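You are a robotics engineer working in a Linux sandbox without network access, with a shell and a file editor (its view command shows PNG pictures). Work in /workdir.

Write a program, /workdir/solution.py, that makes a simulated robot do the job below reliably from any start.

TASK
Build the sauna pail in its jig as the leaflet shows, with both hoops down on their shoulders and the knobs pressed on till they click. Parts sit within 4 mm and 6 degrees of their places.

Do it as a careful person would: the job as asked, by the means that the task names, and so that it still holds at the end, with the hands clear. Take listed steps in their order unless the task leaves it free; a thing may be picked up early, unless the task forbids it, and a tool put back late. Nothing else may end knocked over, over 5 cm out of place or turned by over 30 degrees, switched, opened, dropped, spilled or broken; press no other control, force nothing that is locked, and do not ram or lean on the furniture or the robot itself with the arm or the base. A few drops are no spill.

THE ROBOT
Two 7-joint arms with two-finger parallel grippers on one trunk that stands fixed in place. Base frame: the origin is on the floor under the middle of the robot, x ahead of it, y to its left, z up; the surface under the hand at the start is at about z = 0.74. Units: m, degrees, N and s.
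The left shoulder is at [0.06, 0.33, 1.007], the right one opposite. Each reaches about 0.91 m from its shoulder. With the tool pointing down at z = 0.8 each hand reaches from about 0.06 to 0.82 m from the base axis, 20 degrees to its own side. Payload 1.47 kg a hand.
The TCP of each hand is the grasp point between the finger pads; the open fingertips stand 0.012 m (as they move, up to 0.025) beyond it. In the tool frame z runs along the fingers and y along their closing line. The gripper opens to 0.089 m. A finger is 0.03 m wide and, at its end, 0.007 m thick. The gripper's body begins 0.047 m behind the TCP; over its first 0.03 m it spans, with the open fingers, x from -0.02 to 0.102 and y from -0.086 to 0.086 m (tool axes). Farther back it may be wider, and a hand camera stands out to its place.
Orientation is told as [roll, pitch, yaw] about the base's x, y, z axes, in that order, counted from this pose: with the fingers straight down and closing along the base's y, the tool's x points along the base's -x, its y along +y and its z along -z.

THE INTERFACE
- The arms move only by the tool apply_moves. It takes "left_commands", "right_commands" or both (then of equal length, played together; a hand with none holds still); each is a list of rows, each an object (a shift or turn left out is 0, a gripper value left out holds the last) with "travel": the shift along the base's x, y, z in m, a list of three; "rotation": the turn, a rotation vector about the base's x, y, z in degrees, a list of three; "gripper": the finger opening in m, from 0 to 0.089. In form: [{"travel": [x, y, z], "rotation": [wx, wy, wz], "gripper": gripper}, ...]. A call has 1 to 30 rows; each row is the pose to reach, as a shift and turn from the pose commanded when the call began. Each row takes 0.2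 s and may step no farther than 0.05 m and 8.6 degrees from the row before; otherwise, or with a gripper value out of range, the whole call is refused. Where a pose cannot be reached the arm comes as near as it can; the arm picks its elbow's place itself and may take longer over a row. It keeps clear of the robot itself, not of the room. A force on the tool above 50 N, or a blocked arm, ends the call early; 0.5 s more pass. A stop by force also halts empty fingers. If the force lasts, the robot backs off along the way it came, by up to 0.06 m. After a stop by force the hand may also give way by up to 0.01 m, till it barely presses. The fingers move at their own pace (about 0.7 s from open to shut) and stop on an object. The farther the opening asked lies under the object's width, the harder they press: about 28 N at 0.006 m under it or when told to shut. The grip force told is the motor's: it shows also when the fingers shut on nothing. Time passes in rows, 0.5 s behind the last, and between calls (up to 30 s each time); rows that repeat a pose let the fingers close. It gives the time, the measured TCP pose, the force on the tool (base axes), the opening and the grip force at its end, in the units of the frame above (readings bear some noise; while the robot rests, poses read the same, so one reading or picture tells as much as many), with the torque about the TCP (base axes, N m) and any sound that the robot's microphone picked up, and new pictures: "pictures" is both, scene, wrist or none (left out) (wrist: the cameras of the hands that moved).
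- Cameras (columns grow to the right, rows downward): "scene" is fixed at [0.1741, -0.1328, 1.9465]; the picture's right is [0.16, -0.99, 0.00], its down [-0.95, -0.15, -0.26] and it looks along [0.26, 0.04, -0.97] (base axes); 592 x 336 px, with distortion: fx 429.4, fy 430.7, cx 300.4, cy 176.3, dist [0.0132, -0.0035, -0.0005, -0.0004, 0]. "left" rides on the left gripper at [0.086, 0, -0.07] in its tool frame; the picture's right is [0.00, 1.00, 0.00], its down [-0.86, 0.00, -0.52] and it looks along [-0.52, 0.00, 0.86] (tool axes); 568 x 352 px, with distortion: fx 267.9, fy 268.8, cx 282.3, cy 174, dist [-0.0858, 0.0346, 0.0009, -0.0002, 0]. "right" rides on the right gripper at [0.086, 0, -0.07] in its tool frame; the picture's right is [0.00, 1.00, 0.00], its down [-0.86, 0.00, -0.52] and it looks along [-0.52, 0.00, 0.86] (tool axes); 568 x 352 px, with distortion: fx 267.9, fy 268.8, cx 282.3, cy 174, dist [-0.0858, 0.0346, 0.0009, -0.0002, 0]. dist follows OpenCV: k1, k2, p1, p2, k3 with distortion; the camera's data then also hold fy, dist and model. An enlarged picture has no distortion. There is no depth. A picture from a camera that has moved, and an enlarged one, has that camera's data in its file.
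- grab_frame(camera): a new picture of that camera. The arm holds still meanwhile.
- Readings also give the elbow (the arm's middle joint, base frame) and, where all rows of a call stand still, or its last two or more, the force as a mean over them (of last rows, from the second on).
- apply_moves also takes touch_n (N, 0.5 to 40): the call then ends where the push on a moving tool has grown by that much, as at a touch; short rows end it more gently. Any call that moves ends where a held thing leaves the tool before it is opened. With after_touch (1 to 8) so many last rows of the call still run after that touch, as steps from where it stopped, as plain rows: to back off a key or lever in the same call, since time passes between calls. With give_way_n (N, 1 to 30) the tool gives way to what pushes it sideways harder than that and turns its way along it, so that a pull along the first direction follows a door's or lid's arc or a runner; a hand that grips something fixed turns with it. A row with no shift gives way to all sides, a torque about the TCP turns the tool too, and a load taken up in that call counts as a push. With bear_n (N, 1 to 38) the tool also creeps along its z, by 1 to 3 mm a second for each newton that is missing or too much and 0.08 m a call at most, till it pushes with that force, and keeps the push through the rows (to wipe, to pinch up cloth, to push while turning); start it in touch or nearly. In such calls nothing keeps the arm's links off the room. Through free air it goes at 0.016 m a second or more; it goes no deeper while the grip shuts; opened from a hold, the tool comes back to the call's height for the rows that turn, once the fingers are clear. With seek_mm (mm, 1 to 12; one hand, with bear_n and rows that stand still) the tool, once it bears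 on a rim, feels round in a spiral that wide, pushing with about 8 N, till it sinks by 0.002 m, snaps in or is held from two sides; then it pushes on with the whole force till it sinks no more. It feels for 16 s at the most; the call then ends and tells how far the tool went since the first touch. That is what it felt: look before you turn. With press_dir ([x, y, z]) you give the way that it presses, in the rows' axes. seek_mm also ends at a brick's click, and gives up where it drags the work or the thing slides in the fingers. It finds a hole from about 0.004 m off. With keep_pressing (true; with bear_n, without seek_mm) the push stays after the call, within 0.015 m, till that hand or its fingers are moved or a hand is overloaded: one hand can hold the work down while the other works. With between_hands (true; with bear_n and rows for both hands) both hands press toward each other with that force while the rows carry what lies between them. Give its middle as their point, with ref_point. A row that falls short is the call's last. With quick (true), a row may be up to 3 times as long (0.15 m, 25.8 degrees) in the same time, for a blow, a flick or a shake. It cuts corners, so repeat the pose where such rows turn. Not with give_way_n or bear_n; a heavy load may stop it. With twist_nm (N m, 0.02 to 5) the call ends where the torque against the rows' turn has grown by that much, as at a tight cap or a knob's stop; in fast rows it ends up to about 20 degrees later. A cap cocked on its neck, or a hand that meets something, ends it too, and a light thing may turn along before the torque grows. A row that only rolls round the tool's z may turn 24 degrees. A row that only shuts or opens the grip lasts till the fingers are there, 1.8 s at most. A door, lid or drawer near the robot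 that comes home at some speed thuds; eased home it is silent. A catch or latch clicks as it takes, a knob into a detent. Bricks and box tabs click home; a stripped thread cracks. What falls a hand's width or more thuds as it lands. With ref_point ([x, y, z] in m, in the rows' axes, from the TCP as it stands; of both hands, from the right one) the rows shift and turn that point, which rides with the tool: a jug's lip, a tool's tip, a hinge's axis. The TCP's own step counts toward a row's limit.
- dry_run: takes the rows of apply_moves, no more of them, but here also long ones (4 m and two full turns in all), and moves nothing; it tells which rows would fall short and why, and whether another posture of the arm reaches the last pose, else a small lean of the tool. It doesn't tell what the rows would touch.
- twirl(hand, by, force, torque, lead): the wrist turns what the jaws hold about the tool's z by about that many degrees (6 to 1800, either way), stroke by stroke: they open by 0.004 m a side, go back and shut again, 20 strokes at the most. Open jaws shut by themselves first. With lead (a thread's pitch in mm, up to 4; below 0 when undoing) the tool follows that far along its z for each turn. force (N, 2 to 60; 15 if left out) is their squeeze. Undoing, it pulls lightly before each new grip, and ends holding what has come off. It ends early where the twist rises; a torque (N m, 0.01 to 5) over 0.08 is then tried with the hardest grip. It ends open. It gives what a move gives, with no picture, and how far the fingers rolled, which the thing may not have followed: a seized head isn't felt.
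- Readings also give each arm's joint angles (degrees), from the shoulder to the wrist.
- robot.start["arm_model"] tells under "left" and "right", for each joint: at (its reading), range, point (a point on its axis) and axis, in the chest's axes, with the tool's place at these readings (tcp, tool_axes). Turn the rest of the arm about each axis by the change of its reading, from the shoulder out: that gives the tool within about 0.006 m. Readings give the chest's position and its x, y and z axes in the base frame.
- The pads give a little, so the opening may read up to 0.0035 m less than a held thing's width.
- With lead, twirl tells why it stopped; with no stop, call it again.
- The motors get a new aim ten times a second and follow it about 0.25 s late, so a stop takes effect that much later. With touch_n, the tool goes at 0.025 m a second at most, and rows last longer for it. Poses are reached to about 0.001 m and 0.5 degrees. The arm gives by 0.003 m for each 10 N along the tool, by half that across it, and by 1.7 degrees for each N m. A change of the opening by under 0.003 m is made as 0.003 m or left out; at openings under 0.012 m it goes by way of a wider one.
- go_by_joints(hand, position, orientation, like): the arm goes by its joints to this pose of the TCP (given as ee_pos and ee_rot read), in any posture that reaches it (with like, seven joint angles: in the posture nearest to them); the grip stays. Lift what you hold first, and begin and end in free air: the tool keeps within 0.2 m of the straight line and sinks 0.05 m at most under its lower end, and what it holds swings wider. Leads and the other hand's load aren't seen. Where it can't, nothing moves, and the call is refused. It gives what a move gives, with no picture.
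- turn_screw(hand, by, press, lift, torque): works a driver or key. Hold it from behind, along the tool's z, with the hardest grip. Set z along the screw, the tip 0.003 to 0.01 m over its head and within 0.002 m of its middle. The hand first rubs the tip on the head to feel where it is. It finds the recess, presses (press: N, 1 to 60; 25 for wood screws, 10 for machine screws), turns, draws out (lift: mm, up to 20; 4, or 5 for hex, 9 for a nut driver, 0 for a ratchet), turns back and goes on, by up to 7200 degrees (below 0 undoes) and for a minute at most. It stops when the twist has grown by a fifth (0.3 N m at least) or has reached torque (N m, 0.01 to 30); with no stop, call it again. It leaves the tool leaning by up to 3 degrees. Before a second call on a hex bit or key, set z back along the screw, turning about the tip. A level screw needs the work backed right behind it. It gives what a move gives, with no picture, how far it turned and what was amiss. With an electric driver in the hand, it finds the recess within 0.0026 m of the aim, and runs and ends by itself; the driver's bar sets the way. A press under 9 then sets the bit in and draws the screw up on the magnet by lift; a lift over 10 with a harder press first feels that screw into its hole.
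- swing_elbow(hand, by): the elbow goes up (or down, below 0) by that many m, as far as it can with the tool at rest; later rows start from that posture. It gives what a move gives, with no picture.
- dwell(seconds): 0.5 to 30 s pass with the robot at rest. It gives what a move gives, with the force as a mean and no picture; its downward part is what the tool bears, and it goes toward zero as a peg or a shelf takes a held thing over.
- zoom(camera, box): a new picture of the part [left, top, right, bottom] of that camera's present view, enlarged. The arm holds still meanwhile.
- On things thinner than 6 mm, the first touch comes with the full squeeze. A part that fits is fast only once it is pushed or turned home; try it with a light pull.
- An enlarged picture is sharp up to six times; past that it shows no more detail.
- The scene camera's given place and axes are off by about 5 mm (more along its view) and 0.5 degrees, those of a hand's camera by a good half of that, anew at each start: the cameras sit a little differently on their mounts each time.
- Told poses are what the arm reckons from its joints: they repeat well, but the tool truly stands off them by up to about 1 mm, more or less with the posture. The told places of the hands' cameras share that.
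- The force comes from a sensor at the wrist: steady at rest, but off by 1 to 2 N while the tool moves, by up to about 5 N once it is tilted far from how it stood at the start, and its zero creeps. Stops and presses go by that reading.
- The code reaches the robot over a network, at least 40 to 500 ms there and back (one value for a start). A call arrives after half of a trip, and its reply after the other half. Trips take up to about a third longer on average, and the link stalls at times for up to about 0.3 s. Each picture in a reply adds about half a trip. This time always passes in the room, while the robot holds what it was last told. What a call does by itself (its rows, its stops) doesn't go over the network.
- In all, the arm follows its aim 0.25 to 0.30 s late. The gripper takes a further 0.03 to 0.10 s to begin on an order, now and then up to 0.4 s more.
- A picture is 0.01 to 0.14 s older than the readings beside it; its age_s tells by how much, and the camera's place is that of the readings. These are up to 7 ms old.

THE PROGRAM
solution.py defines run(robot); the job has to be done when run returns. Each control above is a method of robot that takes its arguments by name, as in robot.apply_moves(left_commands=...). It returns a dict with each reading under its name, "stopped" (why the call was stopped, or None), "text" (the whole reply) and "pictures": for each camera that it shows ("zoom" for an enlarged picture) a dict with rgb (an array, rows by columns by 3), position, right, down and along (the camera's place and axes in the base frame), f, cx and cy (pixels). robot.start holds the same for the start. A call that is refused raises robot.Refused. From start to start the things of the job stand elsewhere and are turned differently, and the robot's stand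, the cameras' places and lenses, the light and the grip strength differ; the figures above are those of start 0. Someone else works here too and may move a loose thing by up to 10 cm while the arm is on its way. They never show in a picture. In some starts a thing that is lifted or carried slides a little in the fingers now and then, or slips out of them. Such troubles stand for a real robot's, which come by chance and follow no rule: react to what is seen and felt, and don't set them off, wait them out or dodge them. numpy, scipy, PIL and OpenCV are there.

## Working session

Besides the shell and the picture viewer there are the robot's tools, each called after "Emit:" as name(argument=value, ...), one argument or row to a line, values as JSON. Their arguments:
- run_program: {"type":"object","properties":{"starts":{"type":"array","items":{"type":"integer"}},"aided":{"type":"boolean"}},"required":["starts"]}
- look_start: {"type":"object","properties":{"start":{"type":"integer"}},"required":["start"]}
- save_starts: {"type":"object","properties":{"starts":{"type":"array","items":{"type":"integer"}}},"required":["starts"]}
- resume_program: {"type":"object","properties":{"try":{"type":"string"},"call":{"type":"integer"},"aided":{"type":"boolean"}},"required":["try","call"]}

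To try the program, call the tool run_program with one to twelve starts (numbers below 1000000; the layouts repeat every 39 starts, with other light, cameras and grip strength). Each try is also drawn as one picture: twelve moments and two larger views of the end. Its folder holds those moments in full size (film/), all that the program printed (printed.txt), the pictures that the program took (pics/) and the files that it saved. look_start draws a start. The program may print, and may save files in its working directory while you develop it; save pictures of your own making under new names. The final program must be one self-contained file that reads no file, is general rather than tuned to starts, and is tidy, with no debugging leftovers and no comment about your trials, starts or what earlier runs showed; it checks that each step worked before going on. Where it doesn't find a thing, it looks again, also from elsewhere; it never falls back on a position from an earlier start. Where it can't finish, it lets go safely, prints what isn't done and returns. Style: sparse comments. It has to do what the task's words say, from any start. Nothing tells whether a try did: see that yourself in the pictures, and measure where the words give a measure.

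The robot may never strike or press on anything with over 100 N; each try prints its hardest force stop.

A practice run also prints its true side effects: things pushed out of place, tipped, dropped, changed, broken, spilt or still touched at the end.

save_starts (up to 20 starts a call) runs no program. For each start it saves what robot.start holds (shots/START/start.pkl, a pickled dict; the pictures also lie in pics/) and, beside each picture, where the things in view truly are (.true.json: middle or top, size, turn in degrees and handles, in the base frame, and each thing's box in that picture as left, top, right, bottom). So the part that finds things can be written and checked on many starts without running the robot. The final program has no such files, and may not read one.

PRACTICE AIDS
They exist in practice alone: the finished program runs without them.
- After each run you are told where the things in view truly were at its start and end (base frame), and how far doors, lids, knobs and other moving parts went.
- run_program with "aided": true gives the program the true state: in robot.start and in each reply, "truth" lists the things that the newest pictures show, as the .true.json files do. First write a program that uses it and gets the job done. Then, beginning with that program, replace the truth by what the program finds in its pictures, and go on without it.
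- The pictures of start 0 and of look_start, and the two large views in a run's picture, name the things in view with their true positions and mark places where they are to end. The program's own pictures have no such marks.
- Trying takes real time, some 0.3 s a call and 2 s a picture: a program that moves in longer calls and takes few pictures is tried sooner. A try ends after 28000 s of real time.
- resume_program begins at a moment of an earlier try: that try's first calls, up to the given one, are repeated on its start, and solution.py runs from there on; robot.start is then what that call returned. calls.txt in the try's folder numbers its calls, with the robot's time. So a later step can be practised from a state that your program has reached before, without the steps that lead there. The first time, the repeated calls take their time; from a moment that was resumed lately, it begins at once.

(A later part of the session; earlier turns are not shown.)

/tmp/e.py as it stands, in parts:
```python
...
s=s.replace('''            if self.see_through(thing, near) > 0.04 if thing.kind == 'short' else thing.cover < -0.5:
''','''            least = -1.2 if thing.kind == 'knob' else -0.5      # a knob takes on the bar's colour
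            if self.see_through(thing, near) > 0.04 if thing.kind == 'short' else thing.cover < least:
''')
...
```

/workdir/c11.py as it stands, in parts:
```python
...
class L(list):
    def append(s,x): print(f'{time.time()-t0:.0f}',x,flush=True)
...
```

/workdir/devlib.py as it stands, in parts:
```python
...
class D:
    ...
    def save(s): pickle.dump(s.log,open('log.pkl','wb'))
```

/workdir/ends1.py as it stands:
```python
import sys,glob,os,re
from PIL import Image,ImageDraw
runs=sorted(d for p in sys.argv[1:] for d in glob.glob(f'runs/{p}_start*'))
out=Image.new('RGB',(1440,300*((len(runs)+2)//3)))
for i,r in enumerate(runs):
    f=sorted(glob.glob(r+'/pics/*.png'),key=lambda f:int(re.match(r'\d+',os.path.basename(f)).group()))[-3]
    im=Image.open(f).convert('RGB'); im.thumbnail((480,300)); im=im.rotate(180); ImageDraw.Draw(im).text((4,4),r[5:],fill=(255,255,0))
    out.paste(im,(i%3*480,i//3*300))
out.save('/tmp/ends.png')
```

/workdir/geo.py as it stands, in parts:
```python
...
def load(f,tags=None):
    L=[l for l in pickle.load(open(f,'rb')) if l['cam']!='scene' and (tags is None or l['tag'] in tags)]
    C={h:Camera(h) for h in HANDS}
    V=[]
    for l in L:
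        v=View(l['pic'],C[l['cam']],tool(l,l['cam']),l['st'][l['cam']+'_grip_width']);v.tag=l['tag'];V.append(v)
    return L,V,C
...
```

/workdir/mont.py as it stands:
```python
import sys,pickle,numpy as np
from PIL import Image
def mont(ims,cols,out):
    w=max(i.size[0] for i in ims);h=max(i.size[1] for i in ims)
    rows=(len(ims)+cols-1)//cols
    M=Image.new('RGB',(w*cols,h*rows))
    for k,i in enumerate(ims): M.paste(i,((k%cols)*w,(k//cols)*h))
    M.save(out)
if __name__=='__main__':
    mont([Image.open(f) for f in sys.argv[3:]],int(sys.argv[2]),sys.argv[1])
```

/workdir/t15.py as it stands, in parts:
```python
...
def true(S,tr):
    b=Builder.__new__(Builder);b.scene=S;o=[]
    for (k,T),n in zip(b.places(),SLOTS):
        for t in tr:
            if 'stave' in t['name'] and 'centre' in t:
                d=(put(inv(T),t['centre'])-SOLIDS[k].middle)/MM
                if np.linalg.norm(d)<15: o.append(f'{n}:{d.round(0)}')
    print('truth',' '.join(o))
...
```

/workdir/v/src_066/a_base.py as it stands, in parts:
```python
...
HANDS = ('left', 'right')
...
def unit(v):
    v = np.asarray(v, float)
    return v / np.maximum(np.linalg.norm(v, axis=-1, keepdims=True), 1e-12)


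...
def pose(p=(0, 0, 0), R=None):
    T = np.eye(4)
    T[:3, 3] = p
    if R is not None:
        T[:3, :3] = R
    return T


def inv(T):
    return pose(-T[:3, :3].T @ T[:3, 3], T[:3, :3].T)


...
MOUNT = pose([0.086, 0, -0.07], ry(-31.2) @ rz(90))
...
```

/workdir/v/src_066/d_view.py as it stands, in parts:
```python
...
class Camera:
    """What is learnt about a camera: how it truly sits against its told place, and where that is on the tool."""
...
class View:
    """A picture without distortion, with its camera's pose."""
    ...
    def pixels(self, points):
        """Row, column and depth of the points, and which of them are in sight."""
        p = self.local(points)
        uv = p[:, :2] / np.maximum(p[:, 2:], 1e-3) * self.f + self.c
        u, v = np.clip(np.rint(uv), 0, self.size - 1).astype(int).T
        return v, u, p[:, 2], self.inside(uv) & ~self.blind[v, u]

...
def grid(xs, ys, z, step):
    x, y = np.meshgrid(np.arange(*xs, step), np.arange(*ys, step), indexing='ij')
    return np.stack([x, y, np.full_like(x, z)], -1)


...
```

View /tmp/ends.png

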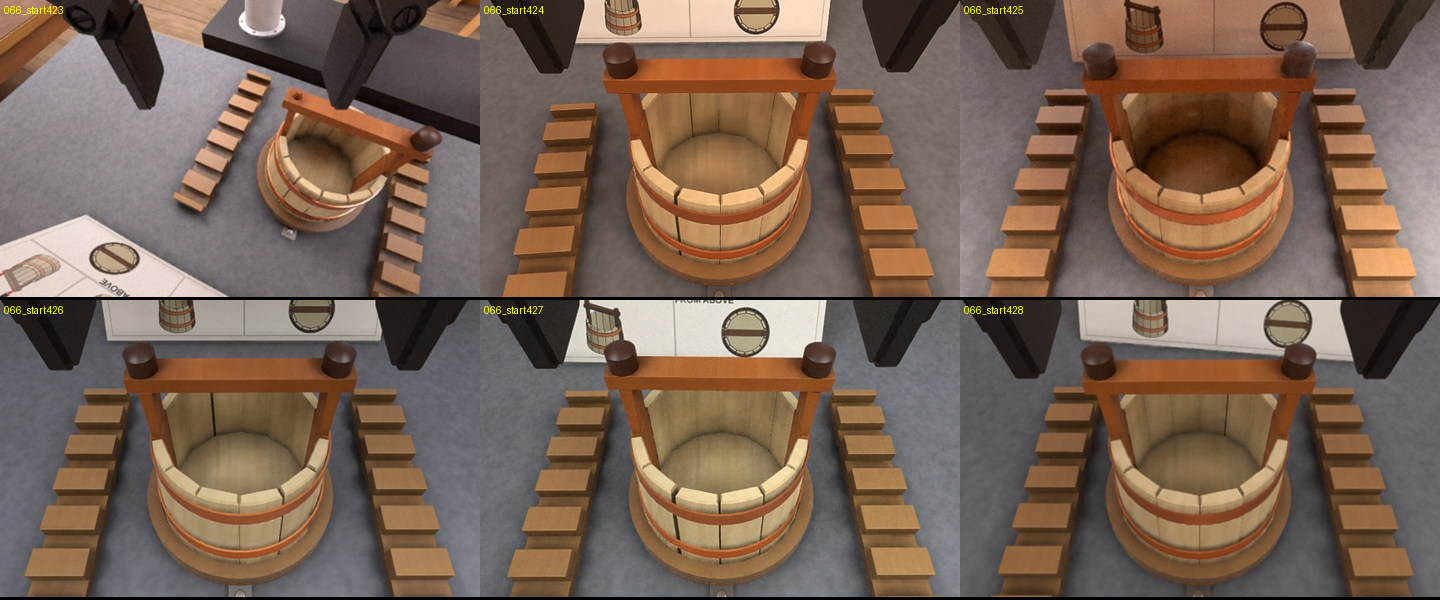

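Emit:
run_program(
  starts=[429,430,431,432,433,434],
)

```text
start 429: the program ran to its end; ended at 1358 s after 829 calls; force stops 0; side effects: none; picture: runs/067_start429/film.png
truly, at the start (base frame, m): tall brown stave middle [0.476, -0.493, 0.839], turned 58.0 degrees; short pale stave middle [0.68, -0.079, 0.802], turned -25.0 degrees; short pale stave middle [0.357, -0.452, 0.802], turned 122.0 degrees; short pale stave middle [0.462, -0.21, 0.802], turned -79.0 degrees; short pale stave middle [0.417, -0.315, 0.802], turned -9.0 degrees; short pale stave middle [0.342, -0.19, 0.802], turned -174.0 degrees; short pale stave middle [0.35, -0.336, 0.802], turned 171.0 degrees; tall brown stave middle [0.378, 0.203, 0.839], turned -157.0 degrees; short pale stave middle [0.696, 0.096, 0.802], turned -33.0 degrees; short pale stave middle [0.447, 0.032, 0.802], turned -160.0 degrees; short pale stave middle [0.384, 0.007, 0.802], turned -48.0 degrees; short pale stave middle [0.507, 0.2, 0.757], turned -125.0 degrees; short pale stave middle [0.413, -0.161, 0.802], turned -41.0 degrees; short pale stave middle [0.597, 0.032, 0.802], turned 43.0 degrees; wide copper hoop middle [0.589, 0.319, 0.748], turned 30.0 degrees; narrow copper hoop middle [0.713, -0.446, 0.748], turned -4.0 degrees
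truly, at the end (base frame, m): tall brown stave middle [0.531, -0.155, 0.849], turned -89.0 degrees; short pale stave middle [0.472, -0.128, 0.812], turned -141.0 degrees; short pale stave middle [0.589, -0.032, 0.812], turned 39.0 degrees; short pale stave middle [0.471, -0.032, 0.812], turned 141.0 degrees; short pale stave middle [0.604, -0.096, 0.812], turned -12.0 degrees; short pale stave middle [0.562, -0.012, 0.812], turned 64.0 degrees; short pale stave middle [0.563, -0.148, 0.812], turned -64.0 degrees; tall brown stave middle [0.53, -0.004, 0.849], turned 90.0 degrees; short pale stave middle [0.497, -0.012, 0.812], turned 115.0 degrees; short pale stave middle [0.499, -0.148, 0.812], turned -115.0 degrees; short pale stave middle [0.59, -0.127, 0.812], turned -38.0 degrees; short pale stave middle [0.456, -0.095, 0.812], turned -168.0 degrees; short pale stave middle [0.604, -0.062, 0.812], turned 13.0 degrees; short pale stave middle [0.456, -0.062, 0.812], turned 166.0 degrees; wide copper hoop middle [0.53, -0.08, 0.788], turned 19.0 degrees; narrow copper hoop middle [0.53, -0.08, 0.854], turned -127.0 degrees
The pail is built.

start 430: the program ran to its end; ended at 2286 s after 1177 calls; force stops 0; side effects: none; picture: runs/067_start430/film.png
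truly, at the start (base frame, m): tall brown stave middle [0.43, -0.235, 0.839], turned -112.0 degrees; short pale stave middle [0.3, -0.377, 0.802], turned -128.0 degrees; short pale stave middle [0.653, -0.173, 0.802], turned 172.0 degrees; short pale stave middle [0.658, -0.076, 0.802], turned -3.0 degrees; short pale stave middle [0.588, -0.028, 0.802], turned -42.0 degrees; short pale stave middle [0.357, -0.464, 0.802], turned 88.0 degrees; short pale stave middle [0.432, -0.476, 0.802], turned -44.0 degrees; tall brown stave middle [0.5, -0.089, 0.784], turned 67.0 degrees; short pale stave middle [0.57, -0.047, 0.757], turned 24.0 degrees; short pale stave middle [0.663, 0.086, 0.802], turned -95.0 degrees; short pale stave middle [0.382, -0.02, 0.802], turned 154.0 degrees; short pale stave middle [0.377, 0.253, 0.802], turned -136.0 degrees; short pale stave middle [0.299, 0.124, 0.802], turned -146.0 degrees; short pale stave middle [0.301, -0.181, 0.802], turned -174.0 degrees; wide copper hoop middle [0.594, 0.254, 0.748], turned -14.0 degrees; narrow copper hoop middle [0.591, -0.466, 0.748], turned -105.0 degrees
truly, at the end (base frame, m): tall brown stave middle [0.481, -0.055, 0.849], turned 90.0 degrees; short pale stave middle [0.539, -0.083, 0.812], turned 38.0 degrees; short pale stave middle [0.447, -0.198, 0.812], turned -116.0 degrees; short pale stave middle [0.421, -0.177, 0.812], turned -142.0 degrees; short pale stave middle [0.406, -0.113, 0.812], turned 167.0 degrees; short pale stave middle [0.539, -0.177, 0.812], turned -38.0 degrees; short pale stave middle [0.448, -0.062, 0.812], turned 116.0 degrees; tall brown stave middle [0.48, -0.205, 0.849], turned -90.0 degrees; short pale stave middle [0.407, -0.147, 0.812], turned -167.0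 degrees; short pale stave middle [0.421, -0.083, 0.812], turned 141.0 degrees; short pale stave middle [0.554, -0.147, 0.812], turned -13.0 degrees; short pale stave middle [0.554, -0.113, 0.812], turned 13.0 degrees; short pale stave middle [0.514, -0.198, 0.812], turned -65.0 degrees; short pale stave middle [0.514, -0.062, 0.813], turned 64.0 degrees; wide copper hoop middle [0.479, -0.13, 0.788], turned 80.0 degrees; narrow copper hoop middle [0.481, -0.129, 0.854], turned 48.0 degrees
Looking again: something has turned up.
Looking again: something has turned up.
Looking again: the fingers missed a part.
Looking again: something has turned up.
The pail is built.

start 431: the program ran to its end; ended at 1409 s after 858 calls; force stops 0; side effects: none; picture: runs/067_start431/film.png
truly, at the start (base frame, m): tall brown stave middle [0.33, -0.184, 0.839], turned 176.0 degrees; short pale stave middle [0.644, -0.032, 0.802], turned 18.0 degrees; short pale stave middle [0.361, -0.411, 0.802], turned -118.0 degrees; short pale stave middle [0.561, -0.009, 0.802], turned 91.0 degrees; short pale stave middle [0.659, -0.317, 0.802], turned -173.0 degrees; short pale stave middle [0.371, -0.252, 0.802], turned -105.0 degrees; short pale stave middle [0.317, -0.357, 0.802], turned 172.0 degrees; tall brown stave middle [0.341, -0.08, 0.839], turned -155.0 degrees; short pale stave middle [0.443, 0.188, 0.756], turned 91.0 degrees; short pale stave middle [0.647, 0.107, 0.802], turned 39.0 degrees; short pale stave middle [0.553, -0.238, 0.802], turned -136.0 degrees; short pale stave middle [0.303, 0.228, 0.802], turned 106.0 degrees; short pale stave middle [0.611, -0.13, 0.802], turned 169.0 degrees; short pale stave middle [0.334, -0.01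, 0.802], turned -29.0 degrees; wide copper hoop middle [0.564, 0.286, 0.748], turned 55.0 degrees; narrow copper hoop middle [0.572, -0.481, 0.748], turned 177.0 degrees
truly, at the end (base frame, m): tall brown stave middle [0.481, -0.055, 0.849], turned 91.0 degrees; short pale stave middle [0.45, -0.199, 0.812], turned -115.0 degrees; short pale stave middle [0.54, -0.176, 0.812], turned -38.0 degrees; short pale stave middle [0.422, -0.179, 0.812], turned -141.0 degrees; short pale stave middle [0.448, -0.061, 0.812], turned 116.0 degrees; short pale stave middle [0.554, -0.113, 0.812], turned 13.0 degrees; short pale stave middle [0.515, -0.198, 0.812], turned -64.0 degrees; tall brown stave middle [0.482, -0.206, 0.849], turned -89.0 degrees; short pale stave middle [0.407, -0.148, 0.812], turned -167.0 degrees; short pale stave middle [0.407, -0.111, 0.812], turned 167.0 degrees; short pale stave middle [0.422, -0.082, 0.812], turned 141.0 degrees; short pale stave middle [0.513, -0.062, 0.812], turned 65.0 degrees; short pale stave middle [0.554, -0.146, 0.812], turned -12.0 degrees; short pale stave middle [0.539, -0.083, 0.812], turned 38.0 degrees; wide copper hoop middle [0.481, -0.13, 0.788], turned 140.0 degrees; narrow copper hoop middle [0.481, -0.13, 0.854], turned -83.0 degrees
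Looking again: the knob does not sit in the fingers as it should.
The pail is built.

start 432: the program ran to its end; ended at 1514 s after 874 calls; force stops 0; side effects: none; picture: runs/067_start432/film.png
truly, at the start (base frame, m): tall brown stave middle [0.236, -0.203, 0.839], turned -139.0 degrees; short pale stave middle [0.617, -0.198, 0.802], turned 170.0 degrees; short pale stave middle [0.451, -0.102, 0.802], turned -177.0 degrees; short pale stave middle [0.603, -0.08, 0.802], turned 132.0 degrees; short pale stave middle [0.313, -0.042, 0.802], turned -53.0 degrees; short pale stave middle [0.556, 0.058, 0.802], turned 20.0 degrees; short pale stave middle [0.568, -0.003, 0.802], turned -134.0 degrees; tall brown stave middle [0.282, 0.053, 0.839], turned 126.0 degrees; short pale stave middle [0.424, 0.245, 0.802], turned 118.0 degrees; short pale stave middle [0.236, -0.009, 0.802], turned -145.0 degrees; short pale stave middle [0.519, 0.116, 0.802], turned 102.0 degrees; short pale stave middle [0.329, 0.476, 0.802], turned -83.0 degrees; wide copper hoop middle [0.508, 0.438, 0.748], turned 51.0 degrees; narrow copper hoop middle [0.418, -0.346, 0.748], turned 52.0 degrees; pail handle bar middle [0.298, 0.389, 0.747], turned -89.0 degrees; handle knob middle [0.244, -0.066, 0.749], turned -121.0 degrees
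truly, at the end (base frame, m): tall brown stave middle [0.429, -0.056, 0.849], turned -90.0 degrees; short pale stave middle [0.503, 0.003, 0.812], turned -13.0 degrees; short pale stave middle [0.356, 0.003, 0.812], turned -167.0 degrees; short pale stave middle [0.371, 0.067, 0.812], turned 142.0 degrees; short pale stave middle [0.488, 0.067, 0.812], turned 38.0 degrees; short pale stave middle [0.396, -0.048, 0.812], turned -117.0 degrees; short pale stave middle [0.37, -0.027, 0.812], turned -142.0 degrees; tall brown stave middle [0.429, 0.095, 0.85], turned 89.0 degrees; short pale stave middle [0.397, 0.088, 0.812], turned 116.0 degrees; short pale stave middle [0.464, -0.048, 0.812], turned -64.0 degrees; short pale stave middle [0.462, 0.088, 0.812], turned 64.0 degrees; short pale stave middle [0.356, 0.037, 0.812], turned 167.0 degrees; short pale stave middle [0.489, -0.027, 0.812], turned -39.0 degrees; short pale stave middle [0.504, 0.037, 0.812], turned 13.0 degrees; wide copper hoop middle [0.43, 0.02, 0.788], turned 119.0 degrees; narrow copper hoop middle [0.43, 0.02, 0.854], turned -39.0 degrees
Looking again: the fingers missed a part.
Looking again: stopped (left hand): the held thing left the tool; the commanded pose is now the measured one.
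The pail is built.

start 433: the program ran to its end; ended at 1785 s after 1039 calls; force stops 0; side effects: none; picture: runs/067_start433/film.png
truly, at the start (base frame, m): tall brown stave middle [0.445, -0.147, 0.839], turned -137.0 degrees; short pale stave middle [0.56, -0.151, 0.802], turned -83.0 degrees; short pale stave middle [0.643, -0.161, 0.802], turned -67.0 degrees; short pale stave middle [0.465, -0.4, 0.802], turned 179.0 degrees; short pale stave middle [0.478, -0.348, 0.802], turned 68.0 degrees; short pale stave middle [0.393, -0.455, 0.802], turned 83.0 degrees; short pale stave middle [0.453, -0.009, 0.802], turned 124.0 degrees; tall brown stave middle [0.624, 0.2, 0.839], turned -139.0 degrees; short pale stave middle [0.752, -0.003, 0.802], turned 122.0 degrees; short pale stave middle [0.498, 0.386, 0.802], turned 43.0 degrees; short pale stave middle [0.711, -0.098, 0.802], turned 70.0 degrees; short pale stave middle [0.46, 0.164, 0.802], turned 154.0 degrees; short pale stave middle [0.412, 0.321, 0.802], turned -10.0 degrees; short pale stave middle [0.392, -0.089, 0.802], turned -86.0 degrees; wide copper hoop middle [0.69, 0.343, 0.748], turned 168.0 degrees; narrow copper hoop middle [0.709, -0.364, 0.748], turned 166.0 degrees
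truly, at the end (base frame, m): tall brown stave middle [0.58, 0.045, 0.85], turned 90.0 degrees; short pale stave middle [0.654, -0.047, 0.812], turned -13.0 degrees; short pale stave middle [0.521, 0.017, 0.812], turned 141.0 degrees; short pale stave middle [0.507, -0.013, 0.812], turned 167.0 degrees; short pale stave middle [0.654, -0.014, 0.812], turned 13.0 degrees; short pale stave middle [0.613, 0.038, 0.812], turned 65.0 degrees; short pale stave middle [0.64, 0.016, 0.812], turned 39.0 degrees; tall brown stave middle [0.58, -0.106, 0.85], turned -90.0 degrees; short pale stave middle [0.521, -0.077, 0.812], turned -141.0 degrees; short pale stave middle [0.548, -0.098, 0.812], turned -115.0 degrees; short pale stave middle [0.547, 0.038, 0.812], turned 116.0 degrees; short pale stave middle [0.639, -0.077, 0.812], turned -38.0 degrees; short pale stave middle [0.613, -0.098, 0.812], turned -64.0 degrees; short pale stave middle [0.506, -0.047, 0.812], turned -167.0 degrees; wide copper hoop middle [0.581, -0.03, 0.788], turned -130.0 degrees; narrow copper hoop middle [0.581, -0.03, 0.854], turned 111.0 degrees
Looking again: stopped in row 14 (right hand): the held thing left the tool; the commanded pose is now the measured one.
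Looking again: stopped in row 9 (right hand): the held thing left the tool; the commanded pose is now the measured one.
The pail is built.

start 434: the program ran to its end; ended at 1320 s after 836 calls; force stops 0; side effects: none; picture: runs/067_start434/film.png
truly, at the start (base frame, m): tall brown stave middle [0.54, -0.016, 0.839], turned 85.0 degrees; short pale stave middle [0.547, -0.203, 0.802], turned -168.0 degrees; short pale stave middle [0.495, -0.275, 0.777], turned -130.0 degrees; short pale stave middle [0.602, -0.387, 0.802], turned -92.0 degrees; short pale stave middle [0.262, -0.456, 0.802], turned -151.0 degrees; short pale stave middle [0.366, -0.201, 0.802], turned 133.0 degrees; short pale stave middle [0.344, -0.382, 0.802], turned 2.0 degrees; tall brown stave middle [0.285, 0.166, 0.839], turned -93.0 degrees; short pale stave middle [0.24, 0.171, 0.802], turned 3.0 degrees; short pale stave middle [0.262, -0.125, 0.802], turned 75.0 degrees; short pale stave middle [0.271, -0.019, 0.802], turned 166.0 degrees; short pale stave middle [0.574, -0.107, 0.802], turned 5.0 degrees; short pale stave middle [0.524, 0.032, 0.802], turned 138.0 degrees; short pale stave middle [0.437, 0.177, 0.802], turned -107.0 degrees; wide copper hoop middle [0.41, 0.323, 0.748], turned 85.0 degrees; narrow copper hoop middle [0.47, -0.415, 0.748], turned -90.0 degrees
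truly, at the end (base frame, m): tall brown stave middle [0.431, -0.156, 0.849], turned -89.0 degrees; short pale stave middle [0.504, -0.097, 0.812], turned -13.0 degrees; short pale stave middle [0.356, -0.098, 0.812], turned -167.0 degrees; short pale stave middle [0.372, -0.129, 0.812], turned -141.0 degrees; short pale stave middle [0.463, -0.149, 0.812], turned -64.0 degrees; short pale stave middle [0.357, -0.064, 0.812], turned 167.0 degrees; short pale stave middle [0.371, -0.033, 0.812], turned 141.0 degrees; tall brown stave middle [0.43, -0.005, 0.849], turned 90.0 degrees; short pale stave middle [0.462, -0.012, 0.812], turned 65.0 degrees; short pale stave middle [0.489, -0.128, 0.812], turned -38.0 degrees; short pale stave middle [0.488, -0.032, 0.812], turned 39.0 degrees; short pale stave middle [0.398, -0.149, 0.812], turned -115.0 degrees; short pale stave middle [0.504, -0.063, 0.812], turned 13.0 degrees; short pale stave middle [0.397, -0.012, 0.812], turned 115.0 degrees; wide copper hoop middle [0.429, -0.08, 0.788], turned 151.0 degrees; narrow copper hoop middle [0.43, -0.08, 0.854], turned 35.0 degrees
The pail is built.
```

```bash
cd /workdir && cmp solution.py v/final_066.py && cmp solution.py runs/067_start434/solution.py && echo same; grep -nE "DEV|open\(|pickle|imwrite|truth|/workdir" solution.py; grep -nE "^(import|from) " solution.py; grep -n "print(" solution.py; for d in runs/066* runs/067*; do echo "${d#runs/} slips $(grep -c 'left the tool' $d/printed.txt) missed $(grep -c 'fingers missed' $d/printed.txt) badly $(grep -c 'does not sit' $d/printed.txt) turned_up $(grep -c 'turned up' $d/printed.txt) | $(grep -E '^Not in place|^The pail is built' $d/printed.txt)"; done; python ends1.py 067; python x20.py 067_start430 067_start431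 067_start432 066_start427 066_start425
```

```text
same
2:import contextlib
3:import copy
4:import functools
5:import itertools
7:import cv2
8:import numpy as np
9:from scipy import ndimage
10:from scipy.spatial import ConvexHull, cKDTree
11:from scipy.spatial.transform import Rotation
2456:                print(f'Looking again: {mishap}.')
2467:        print('Not in place: ' + ', '.join(undone) + '.' if undone else 'The pail is built.')
066_start423 slips 2 missed 0 badly 0 turned_up 0 | Not in place: knob.
066_start424 slips 0 missed 0 badly 0 turned_up 0 | The pail is built.
066_start425 slips 2 missed 1 badly 0 turned_up 0 | The pail is built.
066_start426 slips 1 missed 0 badly 0 turned_up 0 | The pail is built.
066_start427 slips 0 missed 1 badly 1 turned_up 0 | The pail is built.
066_start428 slips 0 missed 0 badly 0 turned_up 0 | The pail is built.
067_start429 slips 0 missed 0 badly 0 turned_up 0 | The pail is built.
067_start430 slips 0 missed 1 badly 0 turned_up 3 | The pail is built.
067_start431 slips 0 missed 0 badly 1 turned_up 0 | The pail is built.
067_start432 slips 1 missed 1 badly 0 turned_up 0 | The pail is built.
067_start433 slips 2 missed 0 badly 0 turned_up 0 | The pail is built.
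067_start434 slips 0 missed 0 badly 0 turned_up 0 | The pail is built.
067_start430 226 226
067_start431 149 149
067_start432 163 163
066_start427 173 173
066_start425 203 203
12
```

View /tmp/ends.png

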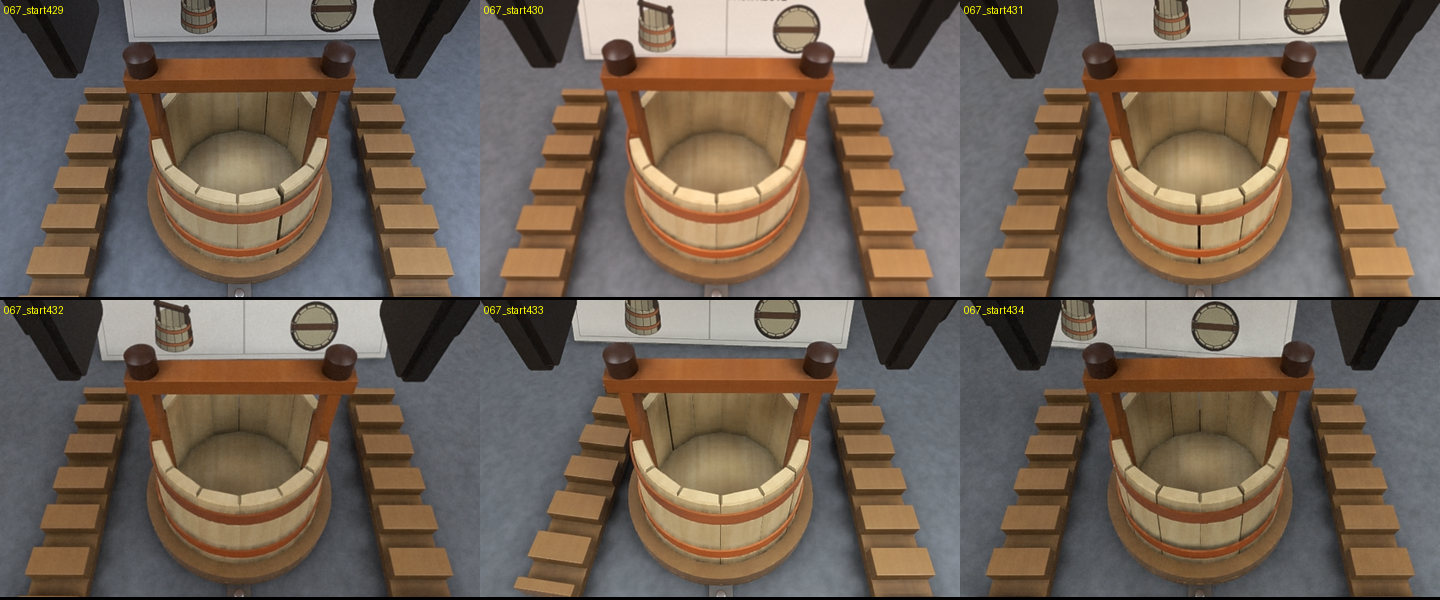

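View /tmp/s.png

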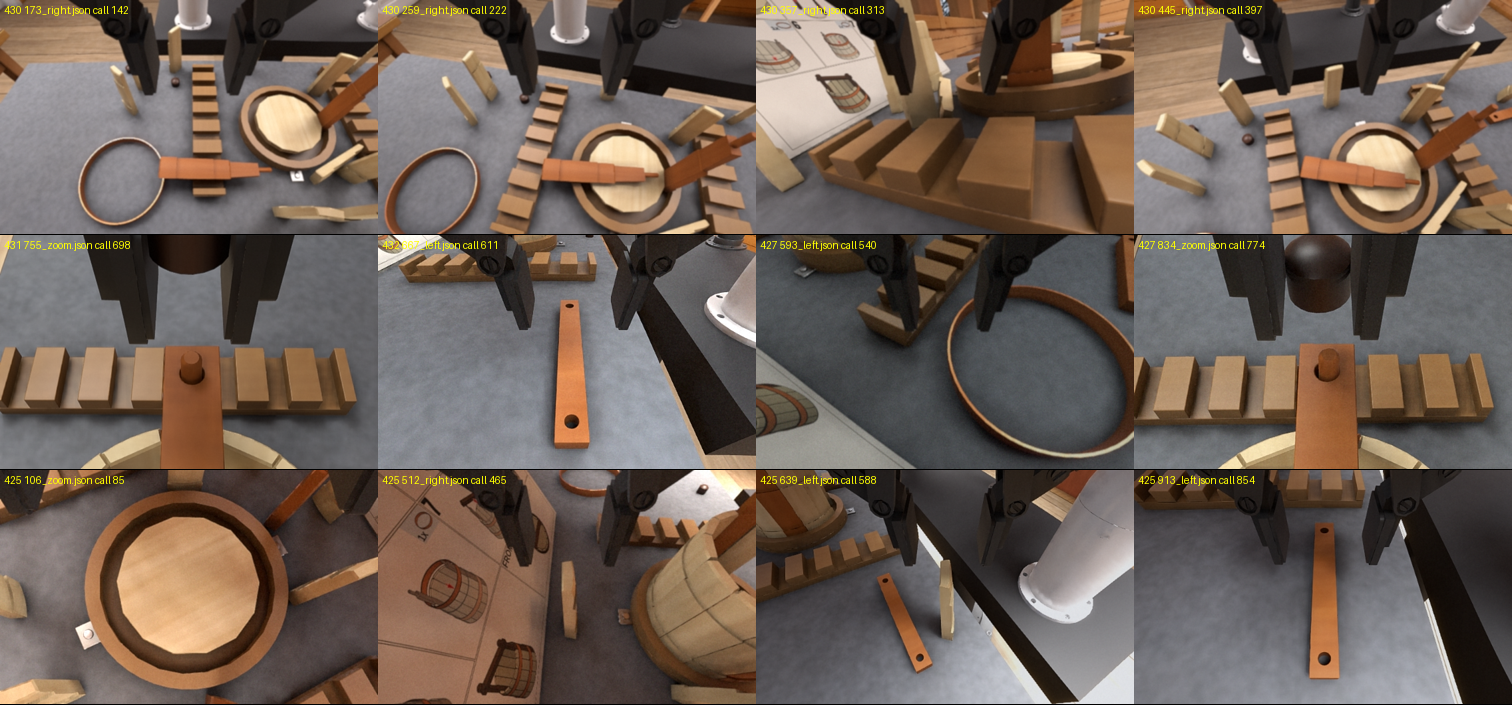

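```bash
cd /workdir && cat > x32.py <<'E'
import glob,json,os,re,sys,numpy as np
from PIL import Image,ImageDraw
def pics(r):
    fs=sorted(glob.glob(f'runs/{r}/pics/*.json'),key=lambda f:int(re.match(r'\d+',os.path.basename(f)).group()))[3:]
    calls=[l.split()[-1] for l in open(f'runs/{r}/calls.txt') if l[0].isdigit()]
    return list(zip(fs,[j+1 for j,c in enumerate(calls) if c in('grab_frame','zoom')]))
P=pics('067_start430');ims=[]
for c in (142,222,397):
    k=[x[1] for x in P].index(c)
    for f,n in P[k-3:k+1]:
        im=Image.open(f[:-4]+'png').convert('RGB').rotate(180);im.thumbnail((378,235));ImageDraw.Draw(im).text((4,4),f'430 call {n}',fill=(255,255,0));ims.append(im)
out=Image.new('RGB',(378*4,235*3))
for j,im in enumerate(ims): out.paste(im,(j%4*378,j//4*235))
out.save('/tmp/s.png')
fs=sorted(glob.glob('runs/067_start433/film/*'));print([os.path.basename(f) for f in fs],Image.open(fs[0]).size)
E
python x32.py
```

```text
['00_0s.png', '01_51s.png', '02_92s.png', '03_163s.png', '04_258s.png', '05_428s.png', '06_593s.png', '07_828s.png', '08_1027s.png', '09_1266s.png', '10_1483s.png', '11_1785s.png'] (640, 400)
```

View /tmp/s.png

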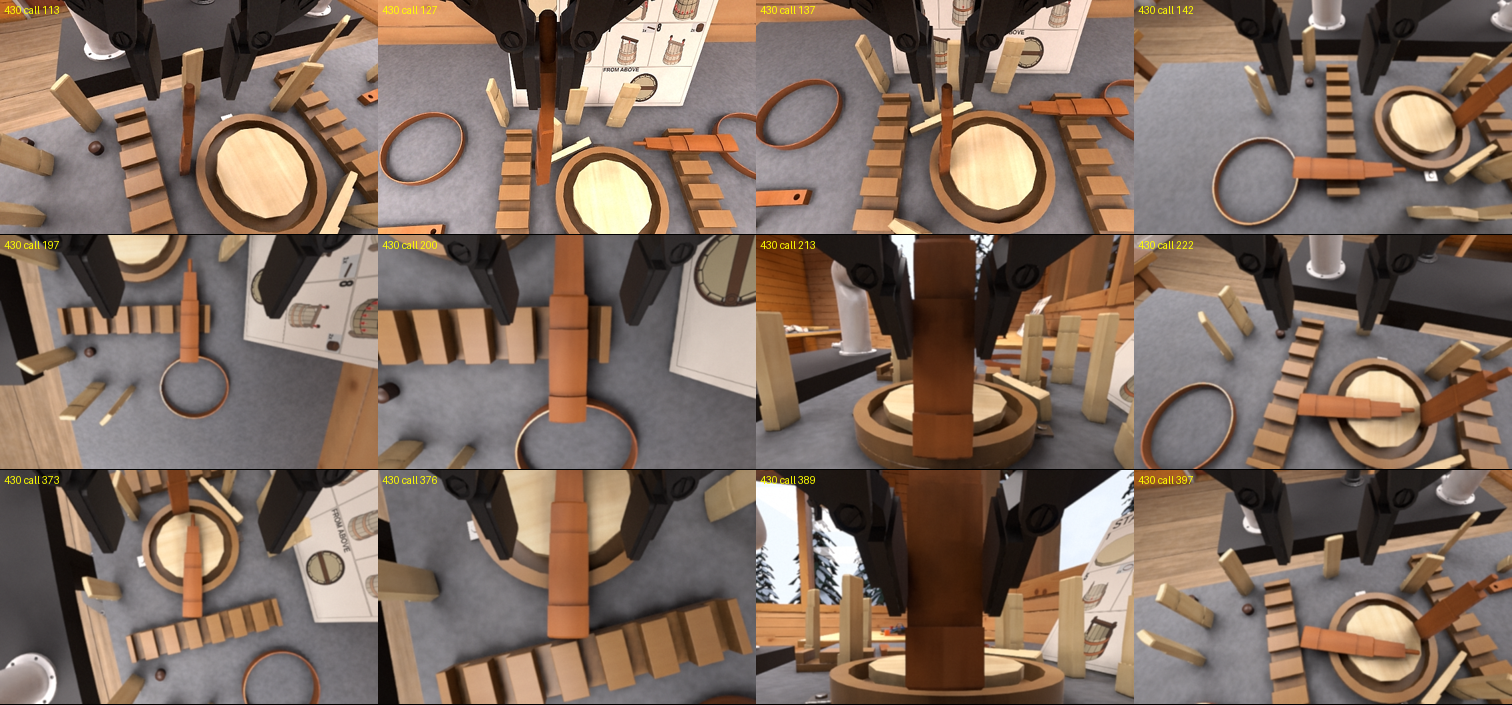

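View /workdir/runs/067_start433/film.png

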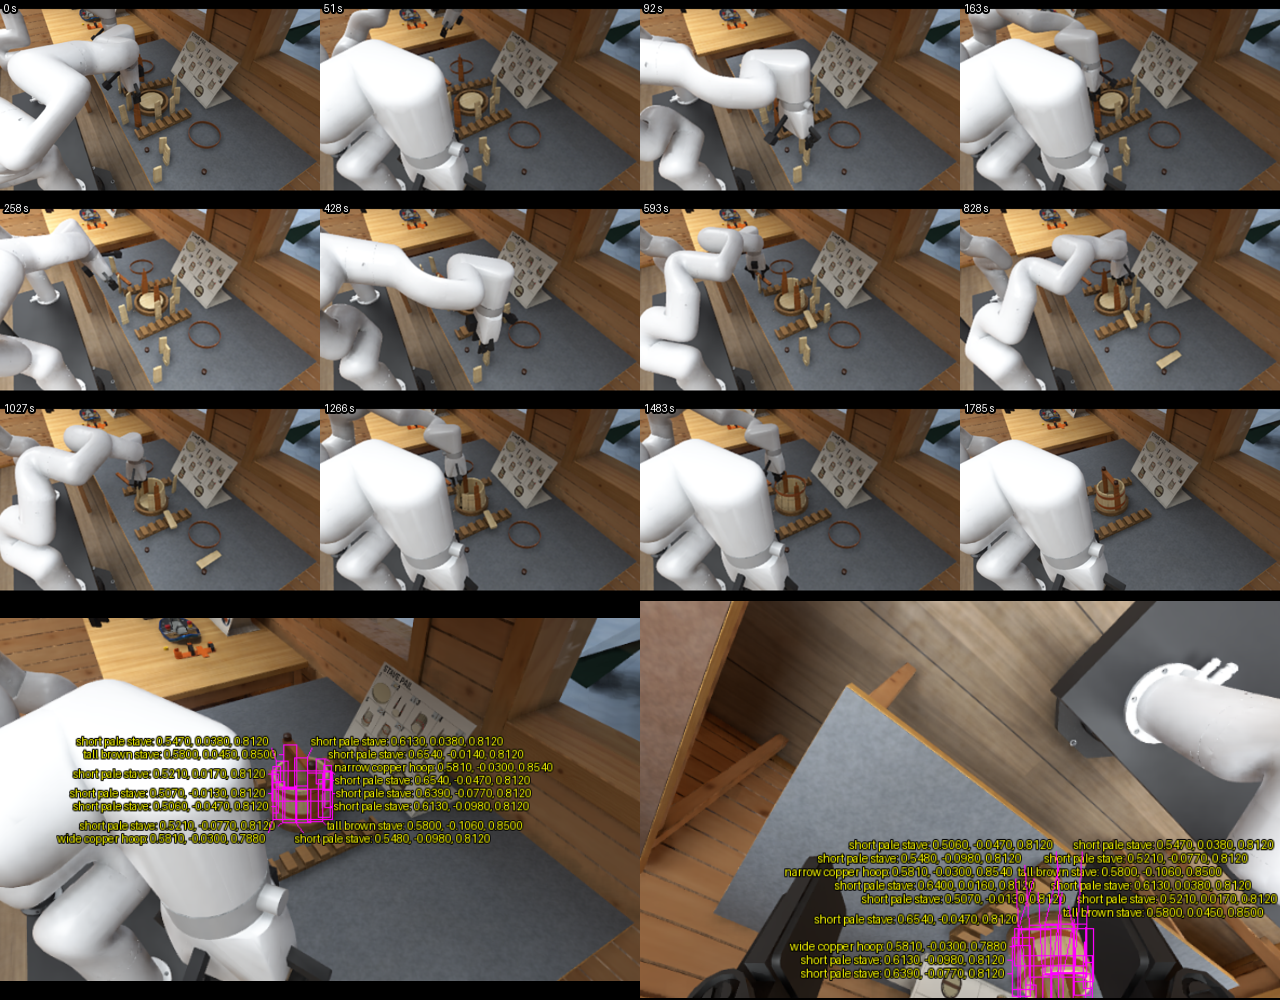

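```bash
cd /workdir && cat > x33.py <<'E'
from geo import *
import re
from PIL import ImageDraw
r='067_start433'
fs=sorted(glob.glob(f'runs/{r}/pics/*.json'),key=lambda f:int(re.match(r'\d+',os.path.basename(f)).group()))[3:]
calls=[l.split()[-1] for l in open(f'runs/{r}/calls.txt') if l[0].isdigit()]
idx=[j+1 for j,c in enumerate(calls) if c in('grab_frame','zoom')]
C={h:Camera(h) for h in HANDS};h='left';pts=grid((0.38,0.78),(0.03,0.27),0.74+0.0266,0.0012);got=[]
for f,c in zip(fs,idx):
    p=json.load(open(f))
    if 'zoom' not in f: h=f.split('_')[-1][:-5]
    d=np.array([0.58,0.14,0.76])-p['position']
    if unit(d)@p['along']<0.88 or unit(d)[2]>-0.8: continue
    p['rgb']=np.array(Image.open(f[:-4]+'png').convert('RGB'))
    told=pose(p['position'],Rotation.from_matrix(np.array([p['right'],p['down'],p['along']]).T).as_matrix())
    v=View(p,C[h],told@inv(MOUNT),0.089);a,b,_,s=v.pixels(pts.reshape(-1,3))
    if s.mean()>0.6: got.append((c,(v.rgb[a,b]*s[:,None]).reshape(pts.shape).astype(np.uint8)[::-1,::-1]))
got=[got[i] for i in np.linspace(0,len(got)-1,min(14,len(got))).astype(int)]
out=Image.new('RGB',(204*7,338*2))
for j,(c,a) in enumerate(got):
    im=Image.fromarray(a);D=ImageDraw.Draw(im);D.text((4,4),f'call {c}',fill=(255,255,0));D.line([(108,0),(108,340)],fill=(0,255,0));out.paste(im,(j%7*204,j//7*338))
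out.save('/tmp/s.png')
E
python x33.py
```

```text
(no output)
```

View /tmp/s.png

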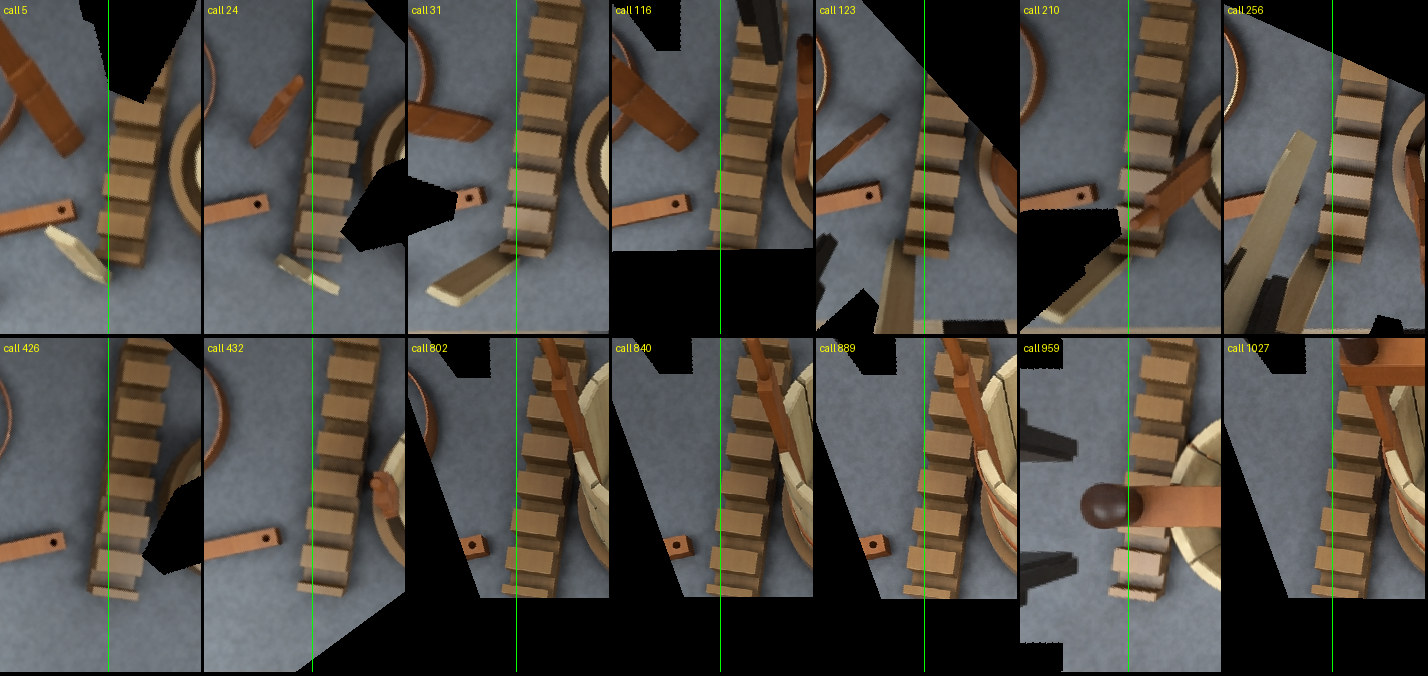

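Emit:
save_starts(
  starts=[427],
)

```text
shots/427: start.pkl, pics/000_scene.true.json, pics/000_right.true.json, pics/000_left.true.json
```

```bash
cd /workdir && ls runs/066_start427 shots/427 shots/427/pics; cat runs/066_start427/printed.txt | cut -c1-300; python - <<'E'
import json,glob
for f in glob.glob('/workdir/shots/427/**/*.true.json',recursive=True):
    d=json.load(open(f));L=d if isinstance(d,list) else d.get('things',d)
    print(f)
    for t in L:
        s=json.dumps(t)
        if 'stave"' not in s: print('  ',s[:260])
E
```

```text
runs/066_start427:
calls.txt
film
film.png
pics
printed.txt
solution.py

shots/427:
pics
start.pkl

shots/427/pics:
000_left.json
000_left.png
000_left.true.json
000_right.json
000_right.png
000_right.true.json
000_scene.json
000_scene.png
000_scene.true.json
Looking again: the fingers missed a part.
Looking again: the knob does not sit in the fingers as it should.
The pail is built.
/workdir/shots/427/pics/000_scene.true.json
   {"name": "wide copper hoop", "centre": [0.524, 0.136, 0.748], "size": [0.172, 0.172, 0.017], "yaw": 81.0, "tilt": 0, "foot_top_z": [0.74, 0.757], "box": [272, 84, 290, 114]}
   {"name": "narrow copper hoop", "centre": [0.575, -0.542, 0.748], "size": [0.161, 0.161, 0.017], "yaw": 78.0, "tilt": 0, "foot_top_z": [0.74, 0.757], "box": [388, 220, 463, 284]}
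/workdir/shots/427/pics/000_right.true.json
   {"name": "wide copper hoop", "centre": [0.524, 0.136, 0.748], "size": [0.172, 0.172, 0.017], "yaw": 81.0, "tilt": 0, "foot_top_z": [0.74, 0.757], "box": [557, 193, 571, 217]}
   {"name": "narrow copper hoop", "centre": [0.575, -0.542, 0.748], "size": [0.161, 0.161, 0.017], "yaw": 78.0, "tilt": 0, "foot_top_z": [0.74, 0.757], "box": [165, 188, 261, 266]}
/workdir/shots/427/pics/000_left.true.json
   {"name": "wide copper hoop", "centre": [0.524, 0.136, 0.748], "size": [0.172, 0.172, 0.017], "yaw": 81.0, "tilt": 0, "foot_top_z": [0.74, 0.757], "box": [303, 65, 416, 173]}
   {"name": "narrow copper hoop", "centre": [0.575, -0.542, 0.748], "size": [0.161, 0.161, 0.017], "yaw": 78.0, "tilt": 0, "foot_top_z": [0.74, 0.757], "box": [-7, 134, 16, 193]}
```

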